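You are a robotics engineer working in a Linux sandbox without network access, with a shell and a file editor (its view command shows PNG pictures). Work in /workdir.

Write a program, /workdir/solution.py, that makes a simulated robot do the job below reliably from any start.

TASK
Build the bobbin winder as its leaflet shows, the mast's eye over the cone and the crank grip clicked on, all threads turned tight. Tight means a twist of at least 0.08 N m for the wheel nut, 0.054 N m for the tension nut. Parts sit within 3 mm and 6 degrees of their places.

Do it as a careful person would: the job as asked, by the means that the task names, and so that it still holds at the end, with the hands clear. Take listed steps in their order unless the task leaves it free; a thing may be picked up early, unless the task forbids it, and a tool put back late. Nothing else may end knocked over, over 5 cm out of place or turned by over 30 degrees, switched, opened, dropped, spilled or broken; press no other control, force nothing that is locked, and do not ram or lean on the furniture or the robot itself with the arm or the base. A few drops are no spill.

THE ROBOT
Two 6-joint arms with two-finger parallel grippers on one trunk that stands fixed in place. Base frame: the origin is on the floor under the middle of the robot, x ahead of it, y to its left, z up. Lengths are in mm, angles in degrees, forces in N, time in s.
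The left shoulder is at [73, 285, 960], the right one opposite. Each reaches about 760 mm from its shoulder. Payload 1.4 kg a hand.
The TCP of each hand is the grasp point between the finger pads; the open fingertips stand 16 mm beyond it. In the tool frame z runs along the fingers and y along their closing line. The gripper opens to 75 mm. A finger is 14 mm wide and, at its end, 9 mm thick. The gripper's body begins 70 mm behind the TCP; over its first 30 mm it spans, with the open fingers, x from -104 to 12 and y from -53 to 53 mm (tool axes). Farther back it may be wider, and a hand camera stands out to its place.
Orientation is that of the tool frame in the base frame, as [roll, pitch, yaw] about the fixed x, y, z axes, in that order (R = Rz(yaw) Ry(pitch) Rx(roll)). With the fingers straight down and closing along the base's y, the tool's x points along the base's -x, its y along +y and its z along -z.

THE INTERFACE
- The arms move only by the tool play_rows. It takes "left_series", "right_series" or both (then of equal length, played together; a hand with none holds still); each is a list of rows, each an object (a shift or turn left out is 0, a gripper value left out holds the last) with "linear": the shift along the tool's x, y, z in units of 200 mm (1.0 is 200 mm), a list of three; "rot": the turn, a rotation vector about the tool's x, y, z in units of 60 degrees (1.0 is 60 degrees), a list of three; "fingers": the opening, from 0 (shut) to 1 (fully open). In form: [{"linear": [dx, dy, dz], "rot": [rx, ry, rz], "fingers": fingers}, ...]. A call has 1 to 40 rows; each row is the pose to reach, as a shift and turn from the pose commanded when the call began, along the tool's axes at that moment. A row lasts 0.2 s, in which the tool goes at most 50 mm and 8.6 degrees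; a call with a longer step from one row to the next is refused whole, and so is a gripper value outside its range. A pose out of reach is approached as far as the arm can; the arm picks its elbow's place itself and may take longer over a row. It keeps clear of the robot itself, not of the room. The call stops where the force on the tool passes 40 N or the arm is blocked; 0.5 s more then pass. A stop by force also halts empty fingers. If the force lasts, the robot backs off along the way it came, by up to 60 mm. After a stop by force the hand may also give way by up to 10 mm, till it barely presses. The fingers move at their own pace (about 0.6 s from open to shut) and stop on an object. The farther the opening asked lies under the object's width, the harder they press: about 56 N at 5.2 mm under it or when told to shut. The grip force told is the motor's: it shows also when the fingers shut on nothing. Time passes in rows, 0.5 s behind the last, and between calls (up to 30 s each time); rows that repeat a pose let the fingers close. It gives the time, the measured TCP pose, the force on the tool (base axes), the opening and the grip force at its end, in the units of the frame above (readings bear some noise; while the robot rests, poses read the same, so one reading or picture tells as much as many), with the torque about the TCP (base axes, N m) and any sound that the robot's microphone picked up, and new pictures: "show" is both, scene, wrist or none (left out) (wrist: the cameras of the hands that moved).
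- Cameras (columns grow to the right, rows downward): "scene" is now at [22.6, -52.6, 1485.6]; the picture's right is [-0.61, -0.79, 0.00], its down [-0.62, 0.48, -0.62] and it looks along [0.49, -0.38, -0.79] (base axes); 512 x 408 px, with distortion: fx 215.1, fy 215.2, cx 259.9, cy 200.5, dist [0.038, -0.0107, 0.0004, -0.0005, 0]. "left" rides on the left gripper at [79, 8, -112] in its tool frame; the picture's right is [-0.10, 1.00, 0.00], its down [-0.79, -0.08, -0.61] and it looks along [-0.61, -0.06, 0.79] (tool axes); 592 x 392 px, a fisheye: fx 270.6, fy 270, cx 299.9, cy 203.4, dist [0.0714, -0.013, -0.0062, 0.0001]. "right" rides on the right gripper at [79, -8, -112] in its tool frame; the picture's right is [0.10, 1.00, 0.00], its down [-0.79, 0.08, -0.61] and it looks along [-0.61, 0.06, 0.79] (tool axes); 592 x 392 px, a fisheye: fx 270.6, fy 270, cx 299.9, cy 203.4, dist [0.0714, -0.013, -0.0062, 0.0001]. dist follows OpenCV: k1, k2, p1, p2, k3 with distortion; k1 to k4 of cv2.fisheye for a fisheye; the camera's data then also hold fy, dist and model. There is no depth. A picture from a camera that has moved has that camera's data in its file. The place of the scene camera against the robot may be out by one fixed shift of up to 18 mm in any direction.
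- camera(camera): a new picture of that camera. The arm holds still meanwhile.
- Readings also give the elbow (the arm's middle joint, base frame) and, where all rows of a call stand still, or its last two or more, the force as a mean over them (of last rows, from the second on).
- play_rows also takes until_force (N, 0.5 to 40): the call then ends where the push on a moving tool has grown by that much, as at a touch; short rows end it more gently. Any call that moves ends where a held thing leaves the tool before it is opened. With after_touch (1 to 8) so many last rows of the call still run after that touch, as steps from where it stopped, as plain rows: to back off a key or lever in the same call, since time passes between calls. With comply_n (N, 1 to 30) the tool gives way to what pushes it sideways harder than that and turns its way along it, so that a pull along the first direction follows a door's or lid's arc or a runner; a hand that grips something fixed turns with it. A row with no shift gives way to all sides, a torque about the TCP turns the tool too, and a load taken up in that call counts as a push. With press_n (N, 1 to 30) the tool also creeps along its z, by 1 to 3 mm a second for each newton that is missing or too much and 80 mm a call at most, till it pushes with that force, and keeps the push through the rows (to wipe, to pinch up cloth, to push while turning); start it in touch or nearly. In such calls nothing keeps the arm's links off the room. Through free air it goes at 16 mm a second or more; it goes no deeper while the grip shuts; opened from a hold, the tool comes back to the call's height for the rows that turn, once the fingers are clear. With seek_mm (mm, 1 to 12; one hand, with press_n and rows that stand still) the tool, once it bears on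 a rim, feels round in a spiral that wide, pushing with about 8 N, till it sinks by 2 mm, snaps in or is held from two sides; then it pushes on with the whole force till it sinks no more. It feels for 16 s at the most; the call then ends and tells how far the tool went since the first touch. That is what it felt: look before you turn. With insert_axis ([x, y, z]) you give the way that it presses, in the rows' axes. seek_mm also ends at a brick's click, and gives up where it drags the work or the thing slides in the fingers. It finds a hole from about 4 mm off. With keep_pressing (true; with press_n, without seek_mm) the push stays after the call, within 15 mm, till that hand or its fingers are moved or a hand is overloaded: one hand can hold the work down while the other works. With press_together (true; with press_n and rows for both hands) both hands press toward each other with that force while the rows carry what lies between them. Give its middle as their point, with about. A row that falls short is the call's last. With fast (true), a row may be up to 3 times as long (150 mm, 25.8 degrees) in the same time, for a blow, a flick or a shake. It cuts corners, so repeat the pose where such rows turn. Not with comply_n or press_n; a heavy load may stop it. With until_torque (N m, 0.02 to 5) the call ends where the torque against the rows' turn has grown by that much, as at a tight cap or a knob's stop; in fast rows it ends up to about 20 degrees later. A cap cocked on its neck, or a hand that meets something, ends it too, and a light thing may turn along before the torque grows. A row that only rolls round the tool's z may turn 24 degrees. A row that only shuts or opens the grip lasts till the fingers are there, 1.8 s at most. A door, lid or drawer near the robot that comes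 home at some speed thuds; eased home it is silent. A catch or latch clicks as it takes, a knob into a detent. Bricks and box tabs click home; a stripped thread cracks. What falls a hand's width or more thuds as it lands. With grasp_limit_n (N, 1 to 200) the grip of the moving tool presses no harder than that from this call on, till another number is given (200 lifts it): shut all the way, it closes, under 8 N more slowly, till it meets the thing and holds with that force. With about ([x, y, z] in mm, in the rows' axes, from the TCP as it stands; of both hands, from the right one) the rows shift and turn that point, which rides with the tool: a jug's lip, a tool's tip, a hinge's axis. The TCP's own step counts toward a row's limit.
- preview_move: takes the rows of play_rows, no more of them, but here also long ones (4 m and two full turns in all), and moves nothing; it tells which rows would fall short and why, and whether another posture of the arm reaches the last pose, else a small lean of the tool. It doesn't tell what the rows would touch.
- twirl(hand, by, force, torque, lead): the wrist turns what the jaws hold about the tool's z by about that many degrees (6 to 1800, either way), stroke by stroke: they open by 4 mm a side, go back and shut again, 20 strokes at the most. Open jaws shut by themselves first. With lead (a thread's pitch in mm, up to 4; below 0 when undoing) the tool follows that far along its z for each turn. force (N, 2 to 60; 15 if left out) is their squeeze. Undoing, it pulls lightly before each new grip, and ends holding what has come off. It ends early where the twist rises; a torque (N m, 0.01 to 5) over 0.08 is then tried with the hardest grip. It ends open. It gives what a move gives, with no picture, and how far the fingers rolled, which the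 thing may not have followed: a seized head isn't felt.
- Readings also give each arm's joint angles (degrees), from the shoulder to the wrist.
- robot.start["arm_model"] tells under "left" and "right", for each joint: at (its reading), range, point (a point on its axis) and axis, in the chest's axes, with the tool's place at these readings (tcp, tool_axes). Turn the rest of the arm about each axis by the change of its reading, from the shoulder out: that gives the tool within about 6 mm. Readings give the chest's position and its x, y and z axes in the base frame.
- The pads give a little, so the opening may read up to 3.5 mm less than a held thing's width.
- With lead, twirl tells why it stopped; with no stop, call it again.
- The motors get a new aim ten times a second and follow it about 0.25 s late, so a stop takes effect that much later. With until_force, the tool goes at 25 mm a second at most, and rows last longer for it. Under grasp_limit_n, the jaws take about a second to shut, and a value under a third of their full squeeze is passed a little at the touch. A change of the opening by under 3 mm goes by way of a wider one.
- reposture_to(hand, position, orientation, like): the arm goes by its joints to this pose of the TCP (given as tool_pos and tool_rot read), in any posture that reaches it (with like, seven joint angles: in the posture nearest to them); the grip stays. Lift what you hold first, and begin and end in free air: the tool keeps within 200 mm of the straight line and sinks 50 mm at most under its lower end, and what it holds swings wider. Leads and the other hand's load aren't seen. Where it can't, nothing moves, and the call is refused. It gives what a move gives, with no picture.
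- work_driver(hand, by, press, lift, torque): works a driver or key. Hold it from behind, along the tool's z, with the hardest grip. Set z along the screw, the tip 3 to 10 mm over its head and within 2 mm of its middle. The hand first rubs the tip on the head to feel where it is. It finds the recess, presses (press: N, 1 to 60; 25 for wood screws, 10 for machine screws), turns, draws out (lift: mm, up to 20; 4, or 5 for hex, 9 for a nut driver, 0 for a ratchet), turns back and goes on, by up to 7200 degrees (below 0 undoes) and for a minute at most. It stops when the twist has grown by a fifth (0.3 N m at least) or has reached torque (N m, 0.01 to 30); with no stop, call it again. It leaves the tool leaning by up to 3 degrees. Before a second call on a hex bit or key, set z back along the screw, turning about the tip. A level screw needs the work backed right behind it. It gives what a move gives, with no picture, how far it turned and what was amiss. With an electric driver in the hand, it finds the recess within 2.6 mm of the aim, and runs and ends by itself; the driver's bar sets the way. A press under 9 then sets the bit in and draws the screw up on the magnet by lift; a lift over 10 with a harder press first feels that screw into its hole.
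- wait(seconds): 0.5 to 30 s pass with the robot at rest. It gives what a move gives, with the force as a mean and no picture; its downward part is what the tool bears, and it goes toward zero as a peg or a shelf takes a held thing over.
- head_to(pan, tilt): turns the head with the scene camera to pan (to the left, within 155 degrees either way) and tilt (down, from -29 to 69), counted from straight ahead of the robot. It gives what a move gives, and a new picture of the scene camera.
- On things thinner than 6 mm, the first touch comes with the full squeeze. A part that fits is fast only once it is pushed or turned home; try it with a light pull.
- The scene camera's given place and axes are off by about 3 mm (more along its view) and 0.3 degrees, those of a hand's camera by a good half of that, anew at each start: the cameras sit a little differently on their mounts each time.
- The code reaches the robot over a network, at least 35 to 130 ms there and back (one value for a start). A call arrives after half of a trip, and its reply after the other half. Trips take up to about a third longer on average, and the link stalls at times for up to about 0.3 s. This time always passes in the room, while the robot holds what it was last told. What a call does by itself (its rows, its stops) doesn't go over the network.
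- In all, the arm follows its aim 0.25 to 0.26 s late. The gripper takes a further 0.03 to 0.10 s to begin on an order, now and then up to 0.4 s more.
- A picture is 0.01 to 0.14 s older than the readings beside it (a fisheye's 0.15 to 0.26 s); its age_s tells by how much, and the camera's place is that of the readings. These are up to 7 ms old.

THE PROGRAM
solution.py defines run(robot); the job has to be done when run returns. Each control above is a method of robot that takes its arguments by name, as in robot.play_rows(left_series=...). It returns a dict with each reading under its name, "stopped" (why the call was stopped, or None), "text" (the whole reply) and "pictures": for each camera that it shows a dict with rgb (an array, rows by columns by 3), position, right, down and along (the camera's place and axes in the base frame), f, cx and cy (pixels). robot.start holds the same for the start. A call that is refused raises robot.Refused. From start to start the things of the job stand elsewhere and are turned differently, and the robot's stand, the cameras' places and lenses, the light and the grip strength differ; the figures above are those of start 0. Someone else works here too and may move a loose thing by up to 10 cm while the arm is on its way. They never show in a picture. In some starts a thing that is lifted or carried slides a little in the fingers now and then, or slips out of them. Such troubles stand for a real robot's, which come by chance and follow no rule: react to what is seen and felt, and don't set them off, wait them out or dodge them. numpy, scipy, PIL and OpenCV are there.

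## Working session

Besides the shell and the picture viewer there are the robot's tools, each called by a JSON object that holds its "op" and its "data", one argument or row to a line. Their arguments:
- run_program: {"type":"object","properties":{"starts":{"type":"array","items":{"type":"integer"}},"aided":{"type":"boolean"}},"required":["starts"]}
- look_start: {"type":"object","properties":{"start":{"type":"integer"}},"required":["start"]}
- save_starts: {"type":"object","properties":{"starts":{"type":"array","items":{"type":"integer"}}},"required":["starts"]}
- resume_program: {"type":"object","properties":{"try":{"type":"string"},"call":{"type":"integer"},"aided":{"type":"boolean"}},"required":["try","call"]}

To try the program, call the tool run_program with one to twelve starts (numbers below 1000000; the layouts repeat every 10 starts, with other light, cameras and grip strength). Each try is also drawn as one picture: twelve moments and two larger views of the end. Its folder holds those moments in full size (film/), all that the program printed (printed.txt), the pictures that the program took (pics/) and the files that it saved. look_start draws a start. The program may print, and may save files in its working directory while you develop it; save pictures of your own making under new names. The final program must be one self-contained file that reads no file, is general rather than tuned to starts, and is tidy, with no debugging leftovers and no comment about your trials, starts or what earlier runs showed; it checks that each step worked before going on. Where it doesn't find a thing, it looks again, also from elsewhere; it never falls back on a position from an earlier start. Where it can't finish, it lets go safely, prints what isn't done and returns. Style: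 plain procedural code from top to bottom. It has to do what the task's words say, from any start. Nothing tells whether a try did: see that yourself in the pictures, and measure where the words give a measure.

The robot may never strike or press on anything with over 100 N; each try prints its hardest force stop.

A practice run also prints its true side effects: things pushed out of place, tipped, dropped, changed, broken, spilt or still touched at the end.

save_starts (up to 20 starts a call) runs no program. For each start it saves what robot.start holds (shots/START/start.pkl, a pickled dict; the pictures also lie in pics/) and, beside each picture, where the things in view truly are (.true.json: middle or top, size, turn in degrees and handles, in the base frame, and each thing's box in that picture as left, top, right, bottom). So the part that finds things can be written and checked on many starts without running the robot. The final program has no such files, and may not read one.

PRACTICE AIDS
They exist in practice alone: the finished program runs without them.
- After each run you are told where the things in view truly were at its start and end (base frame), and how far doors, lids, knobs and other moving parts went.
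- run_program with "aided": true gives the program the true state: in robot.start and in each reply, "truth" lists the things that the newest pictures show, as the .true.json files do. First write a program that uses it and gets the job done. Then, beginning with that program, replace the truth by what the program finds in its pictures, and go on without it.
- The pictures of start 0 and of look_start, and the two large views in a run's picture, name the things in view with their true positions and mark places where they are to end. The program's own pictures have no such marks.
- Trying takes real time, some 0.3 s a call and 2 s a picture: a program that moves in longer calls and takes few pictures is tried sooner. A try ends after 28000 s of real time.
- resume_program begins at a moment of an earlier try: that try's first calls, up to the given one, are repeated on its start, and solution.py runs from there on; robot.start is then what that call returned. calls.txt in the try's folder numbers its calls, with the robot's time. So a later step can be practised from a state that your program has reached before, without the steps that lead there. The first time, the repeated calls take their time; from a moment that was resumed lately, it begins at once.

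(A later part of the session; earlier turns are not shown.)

View /workdir/out/a.png

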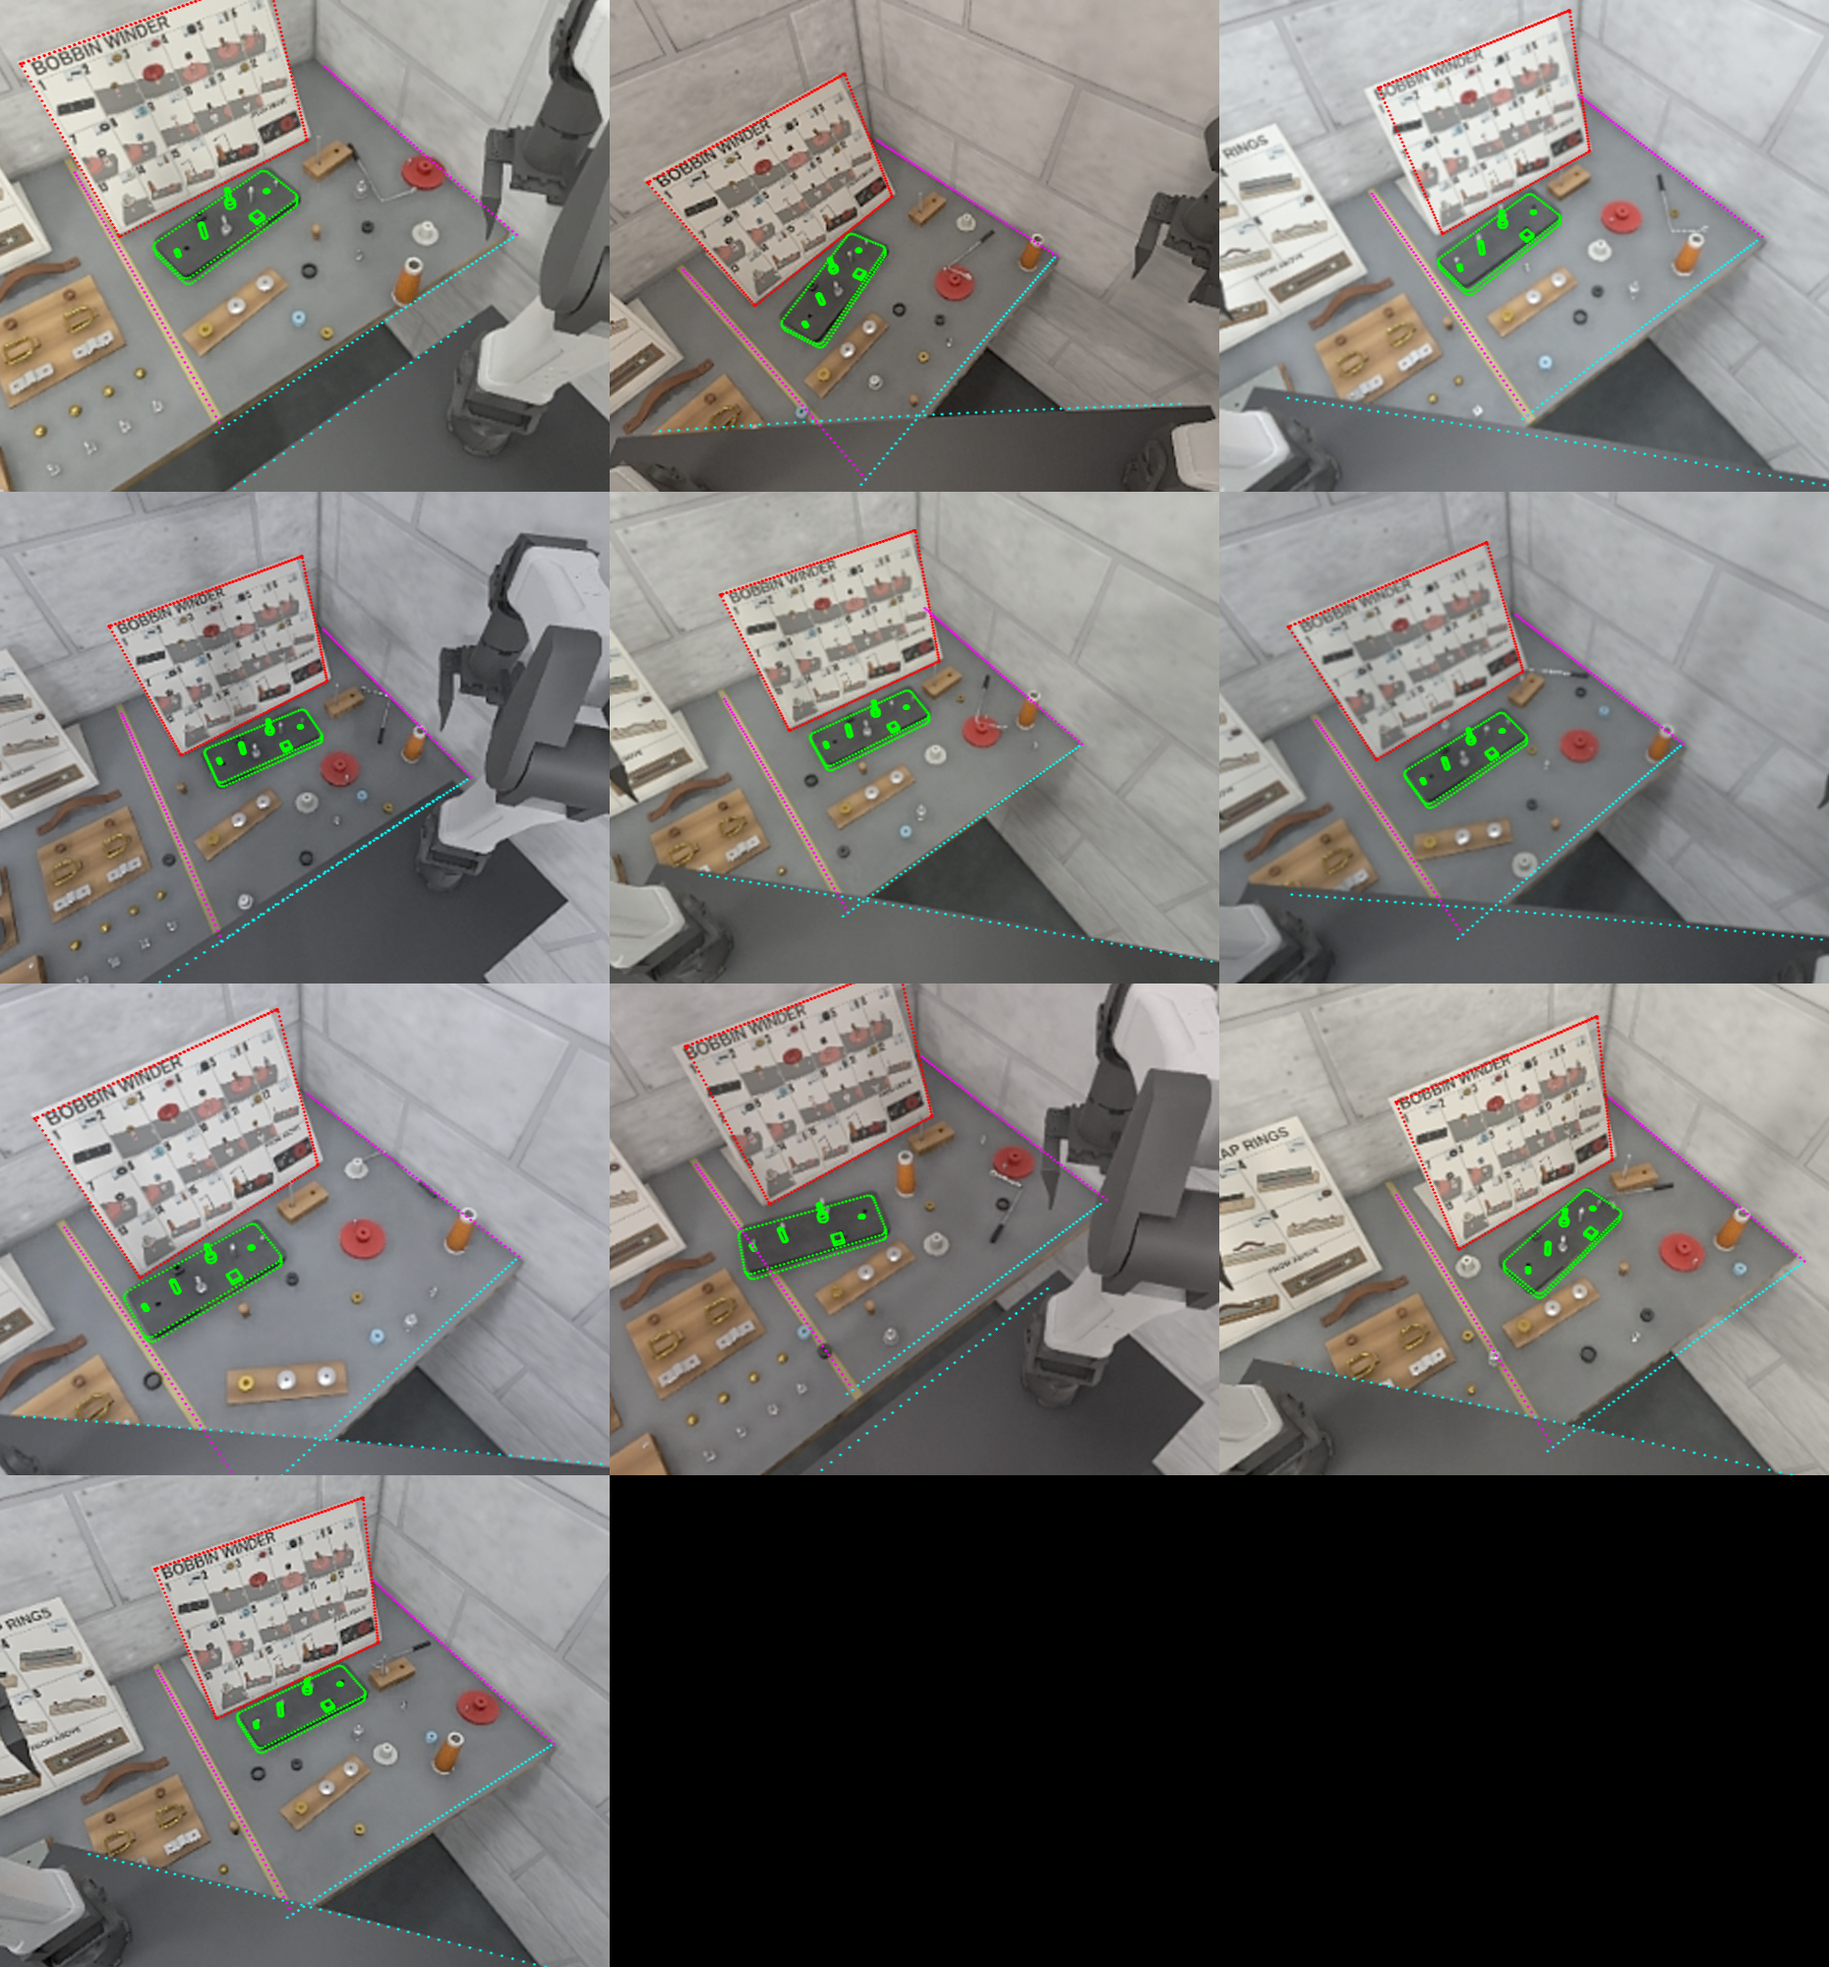

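```bash
cd /workdir && ls -la . src dev runs && wc -l src/*.py dev/*.py && cat dev/build.sh
```

```text
.:
total 96
drwxr-xr-x 10 agent agent  4096 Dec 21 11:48 .
drwxr-xr-x 22 root  root   4096 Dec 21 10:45 ..
drwxr-xr-x  2 agent agent  4096 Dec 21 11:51 __pycache__
drwxr-xr-x  3 agent agent  4096 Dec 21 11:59 dev
drwxr-xr-x  2 agent agent  4096 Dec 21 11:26 out
drwxr-xr-x  2 agent agent  4096 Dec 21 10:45 pics
drwxr-xr-x 19 agent agent  4096 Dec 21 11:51 runs
drwxr-xr-x 12 agent agent  4096 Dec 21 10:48 shots
-rw-r--r--  1 agent agent 54737 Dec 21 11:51 solution.py
drwxr-xr-x  2 agent agent  4096 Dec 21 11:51 src
drwxr-xr-x  3 agent agent  4096 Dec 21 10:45 start0

dev:
total 136
drwxr-xr-x  3 agent agent 4096 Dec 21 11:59 .
drwxr-xr-x 10 agent agent 4096 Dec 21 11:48 ..
drwxr-xr-x  2 agent agent 4096 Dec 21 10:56 __pycache__
-rw-r--r--  1 agent agent 1497 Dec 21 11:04 base0.py
-rwxr-xr-x  1 agent agent  246 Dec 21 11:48 build.sh
-rw-r--r--  1 agent agent 2196 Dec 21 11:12 cal1.py
-rw-r--r--  1 agent agent 1192 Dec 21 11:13 cal2.py
-rw-r--r--  1 agent agent 1430 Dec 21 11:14 cal3.py
-rw-r--r--  1 agent agent 1873 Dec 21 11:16 cal4.py
-rw-r--r--  1 agent agent 2072 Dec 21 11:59 common.py
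-rw-r--r--  1 agent agent 4373 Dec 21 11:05 dimfit.py
-rw-r--r--  1 agent agent 3151 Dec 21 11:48 exp1.py
-rw-r--r--  1 agent agent 1153 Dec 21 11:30 fing.py
-rw-r--r--  1 agent agent 2927 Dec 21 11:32 fing2.py
-rw-r--r--  1 agent agent  813 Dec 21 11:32 fing3.py
-rw-r--r--  1 agent agent  996 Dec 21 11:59 fits.py
-rw-r--r--  1 agent agent 2581 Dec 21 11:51 hook.py
-rw-r--r--  1 agent agent  752 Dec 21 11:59 joints.py
-rw-r--r--  1 agent agent 1197 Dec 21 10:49 kin.py
-rw-r--r--  1 agent agent 1251 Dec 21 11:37 lag.py
-rw-r--r--  1 agent agent  732 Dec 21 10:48 layouts.py
-rw-r--r--  1 agent agent  770 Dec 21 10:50 leaf.py
-rw-r--r--  1 agent agent 2873 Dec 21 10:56 lib0.py
-rw-r--r--  1 agent agent  901 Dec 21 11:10 maps.py
-rw-r--r--  1 agent agent 1342 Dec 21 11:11 masts.py
-rw-r--r--  1 agent agent  927 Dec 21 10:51 mont.py
-rw-r--r--  1 agent agent 3364 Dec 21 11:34 parts0.py
-rw-r--r--  1 agent agent 1063 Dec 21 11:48 room0.py
-rw-r--r--  1 agent agent  762 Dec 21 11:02 show5.py
-rw-r--r--  1 agent agent  491 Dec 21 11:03 show5b.py
-rw-r--r--  1 agent agent  480 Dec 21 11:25 showtag.py
-rw-r--r--  1 agent agent 5874 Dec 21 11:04 vis.py

runs:
total 76
drwxr-xr-x 19 agent agent 4096 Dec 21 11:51 .
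drwxr-xr-x 10 agent agent 4096 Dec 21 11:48 ..
drwxr-xr-x  3 agent agent 4096 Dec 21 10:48 002_start1
drwxr-xr-x  4 agent agent 4096 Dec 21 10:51 003_start0
drwxr-xr-x  4 agent agent 4096 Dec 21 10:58 004_start0
drwxr-xr-x  4 agent agent 4096 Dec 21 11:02 005_start0
drwxr-xr-x  4 agent agent 4096 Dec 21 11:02 005_start10
drwxr-xr-x  4 agent agent 4096 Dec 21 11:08 006_start20
drwxr-xr-x  4 agent agent 4096 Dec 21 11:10 006_start21
drwxr-xr-x  4 agent agent 4096 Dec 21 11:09 006_start22
drwxr-xr-x  4 agent agent 4096 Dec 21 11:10 006_start23
drwxr-xr-x  4 agent agent 4096 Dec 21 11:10 006_start24
drwxr-xr-x  4 agent agent 4096 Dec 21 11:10 006_start25
drwxr-xr-x  4 agent agent 4096 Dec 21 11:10 006_start26
drwxr-xr-x  4 agent agent 4096 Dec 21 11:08 006_start27
drwxr-xr-x  4 agent agent 4096 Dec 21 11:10 006_start28
drwxr-xr-x  4 agent agent 4096 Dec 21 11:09 006_start29
drwxr-xr-x  4 agent agent 4096 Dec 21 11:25 007_start3
drwxr-xr-x  4 agent agent 4096 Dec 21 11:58 009_start23

src:
total 64
drwxr-xr-x  2 agent agent  4096 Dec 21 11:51 .
drwxr-xr-x 10 agent agent  4096 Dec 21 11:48 ..
-rw-r--r--  1 agent agent  3235 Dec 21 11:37 a_geometry.py
-rw-r--r--  1 agent agent  2042 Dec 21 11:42 b_kit.py
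-rw-r--r--  1 agent agent 14845 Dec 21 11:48 c_arm.py
-rw-r--r--  1 agent agent 15443 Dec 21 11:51 d_see.py
-rw-r--r--  1 agent agent  9763 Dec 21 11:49 e_room.py
-rw-r--r--  1 agent agent  3677 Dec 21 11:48 g_handle.py
   97 src/a_geometry.py
   42 src/b_kit.py
  330 src/c_arm.py
  310 src/d_see.py
  194 src/e_room.py
   72 src/g_handle.py
   19 dev/base0.py
   33 dev/cal1.py
   21 dev/cal2.py
   29 dev/cal3.py
   28 dev/cal4.py
   30 dev/common.py
   63 dev/dimfit.py
   41 dev/exp1.py
   20 dev/fing.py
   47 dev/fing2.py
    9 dev/fing3.py
   19 dev/fits.py
   45 dev/hook.py
   12 dev/joints.py
   25 dev/kin.py
   22 dev/lag.py
   15 dev/layouts.py
   13 dev/leaf.py
   56 dev/lib0.py
   15 dev/maps.py
   22 dev/masts.py
   18 dev/mont.py
   40 dev/parts0.py
   15 dev/room0.py
   15 dev/show5.py
   11 dev/show5b.py
    8 dev/showtag.py
   94 dev/vis.py
 1830 total
#!/bin/sh
# usage: build.sh [experiment file]; "final" leaves the hook out
cd /workdir
if [ "$1" = final ]; then cat src/*.py > solution.py; else cat src/*.py dev/hook.py $1 > solution.py; fi
python -m py_compile solution.py && wc -l solution.py
```

```bash
cd /workdir && cat src/a_geometry.py src/b_kit.py
```

```text
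"""Builds the bobbin winder in the order of its leaflet.

The head camera finds the bench and the winder's base. The hand cameras find the parts by fitting
their outlines, and the same fits calibrate the soft arms. Lengths are in mm; poses are 4 x 4
matrices in the robot's base frame.
"""
from types import SimpleNamespace as Record

import cv2
import numpy as np
from numpy.linalg import inv, norm
from scipy.spatial.transform import Rotation

HANDS = ("left", "right")
TABLE = 740.0
UP = np.array([0.0, 0.0, 1.0])

job = Record()      # all that is known about the robot, the room and the parts during a run


# ------------------------------------------------------------------ geometry

def unit(v):
    return v / np.maximum(norm(v, axis=-1, keepdims=True), 1e-9)


def pose(rotation=np.eye(3), place=(0, 0, 0)):
    rotation, place = np.asarray(rotation, float), np.asarray(place, float)
    T = np.zeros(np.broadcast_shapes(rotation.shape[:-2], place.shape[:-1]) + (4, 4))
    T[..., :3, :3], T[..., :3, 3], T[..., 3, 3] = rotation, place, 1
    return T


def shift(x, y, z):
    return pose(place=np.stack(np.broadcast_arrays(x, y, z), -1))


def turn(axis, degrees):
    """The pose of a turn about the x, y or z axis."""
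    angle = np.radians(degrees)
    i, j = {"x": (1, 2), "y": (2, 0), "z": (0, 1)}[axis]
    T = np.tile(np.eye(4), np.shape(angle) + (1, 1))
    T[..., i, i] = T[..., j, j] = np.cos(angle)
    T[..., j, i], T[..., i, j] = np.sin(angle), -np.sin(angle)
    return T


def motion(step):
    """The pose of six numbers: a rotation vector in degrees and a shift."""
    step = np.asarray(step, float)
    return pose(Rotation.from_rotvec(step[..., :3], degrees=True).as_matrix(), step[..., 3:])


def step_of(T):
    """The six numbers of a pose; the inverse of motion."""
    return np.concatenate([Rotation.from_matrix(T[..., :3, :3]).as_rotvec(degrees=True), T[..., :3, 3]], -1)


def apply(T, points):
    return np.asarray(points, float) @ np.swapaxes(T[..., :3, :3], -1, -2) + (
        T[..., None, :3, 3] if T.ndim > 2 else T[:3, 3])


def heading(v):
    return np.degrees(np.arctan2(v[..., 1], v[..., 0]))


def lean(T):
    """The angle between a pose's z axis and the vertical."""
    return np.degrees(np.arccos(np.clip(T[..., 2, 2], -1, 1)))


def wrap(degrees):
    return (degrees + 180) % 360 - 180


def aligned(a, b):
    """The shortest turn that takes direction a to direction b."""
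    axis = np.cross(unit(a), unit(b))
    return motion(np.r_[unit(axis) * np.degrees(np.arctan2(norm(axis), unit(a) @ unit(b))), 0, 0, 0])


def solid(profile, bore=0.0, at=np.eye(4), half=(0, 0)):
    """A turned body from (radius, height) pairs; with half, a slab with corners of that radius."""
    profile = np.array(profile, float)
    return Record(r=profile[:, 0], z=profile[:, 1], bore=bore, T=at, half=np.array(half, float))


def box(low, high):
    middle, half = np.add(low, high) / 2, np.subtract(high, low) / 2
    return solid([(0.1, low[2]), (0.1, high[2])], at=shift(middle[0], middle[1], 0), half=half[:2])


def bar(start, end, radius):
    along = np.subtract(end, start, dtype=float)
    return solid([(radius, 0), (radius, norm(along))], at=shift(*start) @ aligned(UP, along))


# ------------------------------------------------------------------ the kit

# Places on the winder's base, in its own frame.
PLATE = 18.0
AXLE, PIN, POST, HOLE, SOCKET = (51.6, -0.3), (107.8, 0.0), (-25.7, -24.0), (-96.0, -4.0), (-40.0, 34.0)
AXLE_TOP, PIN_TOP, POST_TOP, COLLAR_TOP, SOCKET_TOP = 54.5, 32.0, 63.0, 29.5, 27.3
CRANK = 30.0


def ring(radius, height, bore):
    return [solid([(radius, 0), (radius, height)], bore)]


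SHAPES = {
    "base": [solid([(12, 0), (12, PLATE)], half=(118, 38)),
             solid([(4.25, PLATE - 0.02), (4.25, PLATE + 0.02)], 4.2, shift(*HOLE, 0)),
             solid([(8, PLATE), (8, COLLAR_TOP), (3, COLLAR_TOP), (3, POST_TOP - 1.3), (2, POST_TOP)], at=shift(*POST, 0)),
             solid([(3.8, PLATE), (3.8, AXLE_TOP - 2.5), (2.5, AXLE_TOP)], at=shift(*AXLE, 0)),
             solid([(2.8, PLATE), (2.8, PIN_TOP)], at=shift(*PIN, 0)),
             solid([(0.1, PLATE), (0.1, SOCKET_TOP)], at=shift(*SOCKET, 0), half=(8.4, 8.4))],
    "washer": ring(11, 5, 3.9),
    "wheel": [solid([(42, 0), (42, 10), (13, 10), (13, 26)], 3.9)],
    "wheel nut": ring(11, 11, 3.2),
    "crank grip": [solid([(6, 0), (6, 12), (8.4, 21.5), (8.4, 29.7), (5.1, 34)])],
    "spindle": [solid([(12.5, 0), (12.5, 2), (9, 2), (9, 23), (2.9, 23), (2.9, 37)])],
    "tyre": ring(13.5, 9, 9.5),
    "bobbin": [solid([(10, 0), (10, 1.2), (4.6, 1.2), (4.6, 10.8), (10, 10.8), (10, 12)], 3.0)],
    "disc": [solid([(6, 0), (13, 2), (13, 3.3), (6, 5)], 2.9)],
    "spring": ring(5.3, 16, 4.2),
    "tension nut": ring(9, 10, 3.0),
    "rod": [solid([(3, 0), (3, 85)])],
    "seat": [solid([(23, 0), (23, 2.5), (11.3, 2.5), (9.5, 28)], 3.1)],
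    "cone": [solid([(18.5, 0), (18.5, 5), (19.8, 5), (12.4, 89), (11.7, 89), (11.7, 95)], 7.5)],
    "mast": [box((-4, -4, 0), (4, 4, 40)), bar((0, 0, 40), (0, 0, 155), 2.5), bar((0, 0, 155), (-51, -34.6, 155), 2.5),
             solid([(7.5, 153), (7.5, 157)], 4.0, shift(-56, -38, 0))],
}


def placed(shape, T):
    return [Record(**{**vars(s), "T": T @ s.T}) for s in shape]
```

```bash
cd /workdir && cat src/c_arm.py
```

```text
# ------------------------------------------------------------------ the arms

# Joints, in degrees: azimuth, shoulder, elbow, wrist pitch, wrist yaw and roll.
JOINT_LOW = np.array([-120, -80, 30, -85, -83, -113.0])
JOINT_HIGH = np.array([120, 110, 170, 85, 83, 113.0])
UPPER_ARM, FOREARM, FOREARM_CRANK, WRIST = 264.0, 252.24, 13.76, 74.0
FLANGE_TO_TCP = shift(-44, 0, -166.3) @ turn("y", 180)
SAG = np.array([0, 0.25, -0.14, 0.3, 1.1, 0])       # degrees per 100 mm of the hand's lever
USUAL_BEND = np.array([0, -1.7, 1.5, -1.4, 0, 0])


def other(hand):
    return HANDS[hand == "left"]


def shoulder(hand):
    return np.array([60.0, 300.0 if hand == "left" else -300.0, 960.0])


def links(hand, q):
    """The frames of the six joints and, last, of the tool."""
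    q = np.moveaxis(np.asarray(q, float), -1, 0)
    frames = [shift(*shoulder(hand)) @ turn("z", q[0])]
    for offset, axis, angle in (((20, 0, 0), "y", q[1]), ((0, 0, UPPER_ARM), "y", q[2] - 90),
                                ((245, 0, 60), "y", q[3] - 90), ((0, 0, -WRIST), "x", q[4]), ((0, 0, 0), "z", q[5])):
        frames.append(frames[-1] @ shift(*offset) @ turn(axis, angle))
    return frames + [frames[-1] @ FLANGE_TO_TCP]


def tool_at(hand, q):
    return links(hand, q)[-1]


def joints_for(hand, T):
    """The joints that put a stiff arm's tool at T; NaN where it is too far."""
    flange = T @ inv(FLANGE_TO_TCP)
    centre = flange[..., :3, 3] - shoulder(hand)
    azimuth = heading(centre)
    M = turn("z", -azimuth) @ flange
    pitch = np.arctan2(M[..., 0, 2], M[..., 2, 2])
    out = np.hypot(centre[..., 0], centre[..., 1]) + WRIST * np.sin(pitch) - 20
    high = centre[..., 2] + WRIST * np.cos(pitch)
    with np.errstate(invalid="ignore"):
        bend = np.arccos((out ** 2 + high ** 2 - UPPER_ARM ** 2 - FOREARM ** 2) / (2 * UPPER_ARM * FOREARM))
    upper = np.degrees(np.arctan2(out, high) - np.arctan2(FOREARM * np.sin(bend), UPPER_ARM + FOREARM * np.cos(bend)))
    elbow = np.degrees(bend) + FOREARM_CRANK
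    return np.stack([azimuth, upper, elbow, np.degrees(pitch) - upper - elbow + 180,
                     -np.degrees(np.arcsin(np.clip(M[..., 1, 2], -1, 1))), heading(M[..., 1, 1::-1])], -1)


def jacobian(hand, q, point):
    """How far a point of the tool moves for one degree of each joint (6 x 3)."""
    frames = links(hand, q)
    place = (frames[-1] @ np.r_[point, 1])[..., :3]
    return np.radians(np.stack([np.cross(F[..., :3, axis], place - F[..., :3, 3])
                                for F, axis in zip(frames, (2, 1, 1, 1, 0, 2))], -2))


def levers(hand, q):
    """The lever of the hand's weight about each joint, in units of 100 mm."""
    return -np.degrees(jacobian(hand, q, (-44, 0, -130))[..., 2]) / 100


def bend(hand, q, play=0.0, fault=None):
    """How far the links truly lie from the joint readings."""
    fault = job.arms[hand].fault if fault is None else fault
    return USUAL_BEND + fault[..., :6] + SAG * levers(hand, q) + np.r_[play, 0, 0, 0, 0, 0]


def tool(hand):
    """Where the tool truly is."""
    arm = job.arms[hand]
    return tool_at(hand, arm.q + bend(hand, arm.q, arm.play))


def readings_for(hand, T, play=0.0):
    """The joint readings at which the tool truly lies at T."""
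    true = joints_for(hand, T)
    return true - bend(hand, true - bend(hand, true), play)


def room_in_joints(q):
    """Degrees to the nearest joint limit; negative where the pose is out of reach."""
    return np.nan_to_num(np.minimum(q - JOINT_LOW, JOINT_HIGH - q).min(-1), nan=-99)


def pointing(yaw, tilt):
    """The tool's orientation with the fingers down, tilted forward toward the direction yaw."""
    return turn("z", yaw) @ turn("y", 180 - np.asarray(tilt))


# ------------------------------------------------------------------ keeping clear

# Balls that fill the hand: x, y, z and radius in the tool frame; a finger's y counts from its pad.
FINGER_BALLS = np.array([(x, r, z, r) for z, r, xs in (
    (11.5, 4.5, (2.5, -2.5)), (3, 4.5, (2.5, -5, -12)), (-7, 4.5, (2.5, -6, -14, -20)), (-18, 5, (2, -8, -18, -26)),
    (-32, 8, (0, -12, -24, -34)), (-48, 12, (-3, -20, -38)), (-64, 13, (-4, -25, -45, -62))) for x in xs])
HAND_BALLS = np.array([(x, y, -86, 18) for x in (-89, -61, -33, -4) for y in (-38, -13, 13, 38)]
                      + [(-44, 0, -122, 48), (-44, 0, -166, 45), (25, 0, -130, 12), (55, 0, -126, 14), (87, 0, -120, 26)])


def part_balls(shape):
    balls = []
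    for s in shape:
        z = np.linspace(s.z[0], s.z[-1], int((s.z[-1] - s.z[0]) / 8) + 2)
        r = np.interp(z, s.z, s.r) + s.half.max()
        for height, radius in zip(z, r):
            angles = np.radians(np.arange(0, 360, 30 if radius > 15 else 90 if radius > 6 else 360))
            ball = min(radius, 6)
            rim = (radius - ball) * np.column_stack([np.cos(angles), np.sin(angles), 0 * angles]) + height * UP
            balls.append(np.column_stack([apply(s.T, rim), np.full(len(rim), ball)]))
    return np.vstack(balls)


def hand_balls(width, load=None):
    """The balls of a hand at this opening, with a load (shape, pose in the hand) if given."""
    finger = FINGER_BALLS + [0, width / 2, 0, 0]
    balls = [finger, finger * [1, -1, 1, 1], HAND_BALLS]
    return np.vstack(balls + ([part_balls(placed(*load))] if load else []))


def arm_balls(hand, q, in_hand):
    """Middles (pose, ball, 3) and radii of the balls that fill an arm at these true joints."""
    frames = links(hand, q)
    elbow, wrist = frames[2][..., None, :3, 3], frames[3][..., None, :3, 3]
    forearm = elbow + np.linspace(0, 1, 6)[:, None] * (wrist - elbow)
    motor = apply(frames[3], [(50, 0, -WRIST)])
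    return (np.concatenate([apply(frames[-1], in_hand[:, :3]), forearm, motor], -2),
            np.r_[in_hand[:, 3], np.full(6, 55), 48])


def load_of(hand):
    part = job.arms[hand].holds
    return (part.shape, part.in_hand) if part else None


def obstacles(hand=None, skip=()):
    """Rounded slabs (inverse pose, half sides, corner radius, half height, padding) that a hand has to avoid."""
    shapes = [(s, pad) for s, pad in job.room]
    for thing in job.things:
        if thing.T is not None and not any(thing is t for t in list(skip) + [arm.holds for arm in job.arms.values()]):
            shapes += [(s, 0.0) for s in placed(thing.shape, thing.T)]
    slabs = [(inv(s.T @ shift(0, 0, (s.z[i] + s.z[i + 1]) / 2)), s.half, max(s.r[i:i + 2]), (s.z[i + 1] - s.z[i]) / 2, pad)
             for s, pad in shapes for i in range(len(s.z) - 1) if s.z[i + 1] - s.z[i] > 0.5]
    if hand:
        arm = job.arms[other(hand)]
        middles, radii = arm_balls(other(hand), joints_for(other(hand), tool(other(hand))),
                                   hand_balls(arm.width, None if any(arm.holds is t for t in skip) else load_of(other(hand))))
        slabs += [(shift(*-m), np.zeros(2), 0, 0, r + (12 if r > 15 else 3)) for m, r in zip(middles, radii)]
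    return slabs


def clearance(middles, radii, slabs, enough=40.0):
    """For each pose and each slab, the least gap between the pose's balls and that slab, up to enough."""
    flat, count = middles.reshape(-1, 3), len(radii)
    gaps, radii = np.full((len(slabs), len(flat) // count), enough), np.resize(radii, len(flat))
    low, high = (flat - radii[:, None]).min(0) - enough, (flat + radii[:, None]).max(0) + enough
    for least, (back, half, corner, tall, pad) in zip(gaps, slabs):
        centre = -back[:3, 3] @ back[:3, :3]
        extent = abs(back[:3, :3].T) @ np.r_[half + corner, tall] + pad
        if np.any(centre - extent > high) or np.any(centre + extent < low):
            continue
        near = np.flatnonzero(abs(flat[:, 2] - centre[2]) < extent[2] + radii + enough)
        local = abs(apply(back, flat[near]))
        side = local[:, :2] - half
        out = np.hypot(*np.maximum(side, 0).T) + np.minimum(np.maximum(*side.T), 0) - corner
        over = local[:, 2] - tall
        gap = np.hypot(np.maximum(out, 0), np.maximum(over, 0)) + np.minimum(np.maximum(out, over), 0)
        np.minimum.at(least, near // count, gap - pad - radii[near])
    return gaps.T.reshape(middles.shape[:-2] + (len(slabs),))


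def gaps_at(hand, tools, width, slabs, load=None):
    """The arm's gaps to the slabs at each of these tool poses; -99 where it can't reach."""
    q = joints_for(hand, tools)
    reached = room_in_joints(q) > 0
    gaps = np.full(reached.shape + (len(slabs),), -99.0)
    if reached.any():
        gaps[reached] = clearance(*arm_balls(hand, q[reached], hand_balls(width, load)), slabs)
    return gaps


def find_path(hand, goal, width):
    """True joints from here to goal, through as few free points as it takes, or None."""
    start, slabs = joints_for(hand, tool(hand)), obstacles(hand)
    balls = hand_balls(max(width, job.arms[hand].width), load_of(hand))
    ends, radii = arm_balls(hand, np.array([start, goal]), balls)
    end_gaps = clearance(ends, radii, slabs)

    def free(a, b):
        middles, _ = arm_balls(hand, np.linspace(a, b, int(abs(b - a).max() / 1.5) + 2), balls)
        away = norm(middles[:, None, 0] - ends[:, 0], axis=-1)[..., None]
        return np.all(clearance(middles, radii, slabs) > np.minimum((end_gaps + 0.12 * away).min(1) - 2, 22))

    if free(start, goal):
        return [start, goal]
    rng = np.random.default_rng(0)
    for count in (1, 2):
        share = np.sort(rng.uniform(0, 1, (150, count, 1)), 1)
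        scatter = rng.uniform(0.3, 1.6, (150, 1, 1)) * rng.normal([0, -12, 3, 0, 0, 0], [7, 10, 12, 14, 7, 12], (150, count, 6))
        ways = np.clip(start + share * (goal - start) + scatter, JOINT_LOW, JOINT_HIGH)
        ways = ways[clearance(*arm_balls(hand, ways, balls), slabs).min((1, 2)) > 22]
        paths = sorted(([start, *way, goal] for way in ways), key=lambda p: norm(np.diff(p, axis=0), axis=1).sum())
        for path in paths[:50]:
            if all(free(a, b) for a, b in zip(path, path[1:])):
                return path
    return None


# ------------------------------------------------------------------ moving

FRICTION = np.array([0.12, 0.25, 0.22, 0.22, 0.27, 0.26])      # degrees by which a joint trails its aim
BACKLASH = 0.11


class Trouble(Exception):
    """A step did not go as planned."""


def note_readings(reply):
    for hand, arm in job.arms.items():
        T = pose(Rotation.from_euler("xyz", reply[hand + "_tool_rot"], degrees=True).as_matrix(), reply[hand + "_tool_pos"])
        q = joints_for(hand, T)
        if arm.q is not None:
            arm.play = np.clip(arm.play - (q - arm.q)[0], -BACKLASH, BACKLASH)
        arm.q, arm.width, arm.force = q, reply[hand + "_grip_width"], np.array(reply[hand + "_wrist_force"])
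        if arm.aim is None or reply.get("stopped"):
            arm.aim = T
    return reply


def call(control, **arguments):
    return note_readings(getattr(job.robot, control)(**arguments))


def play(hand, aims, width=None, **options):
    """Plays one row for each set of joint aims; steps that are too long for a row are split."""
    arm, poses = job.arms[hand], []
    for T in tool_at(hand, np.array(aims)):
        last = poses[-1] if poses else arm.aim
        step = step_of(inv(last) @ T)
        count = int(max(norm(step[:3]) / 8, norm(step[3:]) / 46)) + 1
        poses += [last @ motion(step * (i + 1) / count) for i in range(count)]
    for first in range(0, len(poses), 40):
        steps = step_of(inv(arm.aim) @ np.array(poses[first:first + 40]))
        rows = [{"linear": (s[3:] / 200).tolist(), "rot": (s[:3] / 60).tolist()} for s in steps]
        if width is not None:
            for row in rows:
                row["fingers"] = float(np.clip(width / 75, 0, 1))
        arm.aim = poses[first:first + 40][-1]
        reply = call("play_rows", **{hand + "_series": rows}, **options)
        if reply["stopped"]:
            break
    return reply


def follow(hand, readings, width=None, free=True, **options):
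    """Leads the joints through these readings, ahead of their friction. In free air the miss is learnt."""
    arm = job.arms[hand]
    readings = np.array(readings)
    way = np.clip((readings - np.vstack([[arm.q] * 3, readings])[:len(readings)]) / 0.06, -1, 1)
    aims = readings + arm.droop + FRICTION * way
    reply = play(hand, [*aims, aims[-1], aims[-1]], width, **options)
    if free:
        if reply["stopped"]:
            raise Trouble(f"the {hand} arm was stopped: {reply['stopped']}")
        arm.droop = np.clip(arm.droop + readings[-1] - arm.q, -1.2, 1.2)
    return reply


def line_to(hand, T, step):
    """Joint readings along the straight way to T, about step mm apart."""
    here = tool(hand)
    turning, moving = step_of(inv(here) @ T)[:3], T[:3, 3] - here[:3, 3]
    count = int(max(norm(moving) / step, norm(turning) / (0.25 * step + 1))) + 1
    share = np.arange(1, count + 1)[:, None] / count
    tools = pose(place=share * moving) @ here @ motion(share * np.r_[turning, 0, 0, 0])
    arm = job.arms[hand]
    sideways = (joints_for(hand, T) - joints_for(hand, here))[0]
    readings = readings_for(hand, tools, -BACKLASH * np.sign(sideways) if abs(sideways) > 0.04 else arm.play)
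    if not np.all(room_in_joints(readings) > -5):
        raise Trouble(f"the {hand} arm can't reach that far")
    return readings


def slide(hand, T, step=12.0, width=None, **options):
    return follow(hand, line_to(hand, T, step), width, **options)


def settle(hand, T, within=0.5, tries=3):
    """Corrects the tool's place by the readings."""
    for _ in range(tries):
        miss = tool(hand)[:3, 3] - T[:3, 3]
        if norm(miss * [1, 1, 0.5]) < within:
            return
        slide(hand, T)


def travel(hand, T, width=None):
    """Takes the tool to T on a free way."""
    goal = joints_for(hand, T)
    path = find_path(hand, goal, width or 0) if room_in_joints(goal) > -3 else None
    if path is None:
        raise Trouble(f"no free way for the {hand} arm")
    rows = []
    for a, b in zip(path, path[1:]):
        tools = tool_at(hand, np.linspace(a, b, 9))
        steps = step_of(inv(tools[:-1]) @ tools[1:])
        count = int(max(norm(steps[:, :3], axis=1).sum() / 5.5, norm(steps[:, 3:], axis=1).sum() / 26)) + 2
        share = np.arange(1, count + 1) / count
        rows.append(a + (share - 0.09 * np.sin(2 * np.pi * share))[:, None] * (b - a))
    true = np.vstack(rows)
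    follow(hand, true - bend(hand, true - bend(hand, true)), width)


def grip(hand, width, force=200.0):
    """Sets the opening; the arm holds still."""
    rows = [{"fingers": float(np.clip(width / 75, 0, 1))}] * 2
    return call("play_rows", **{hand + "_series": rows}, grasp_limit_n=float(force))


def parking(hand):
    return shift(*shoulder(hand) + [130, 0, 50]) @ pointing(0, 0)


def park(hand):
    if norm(tool(hand)[:3, 3] - parking(hand)[:3, 3]) > 25:
        travel(hand, parking(hand))
```

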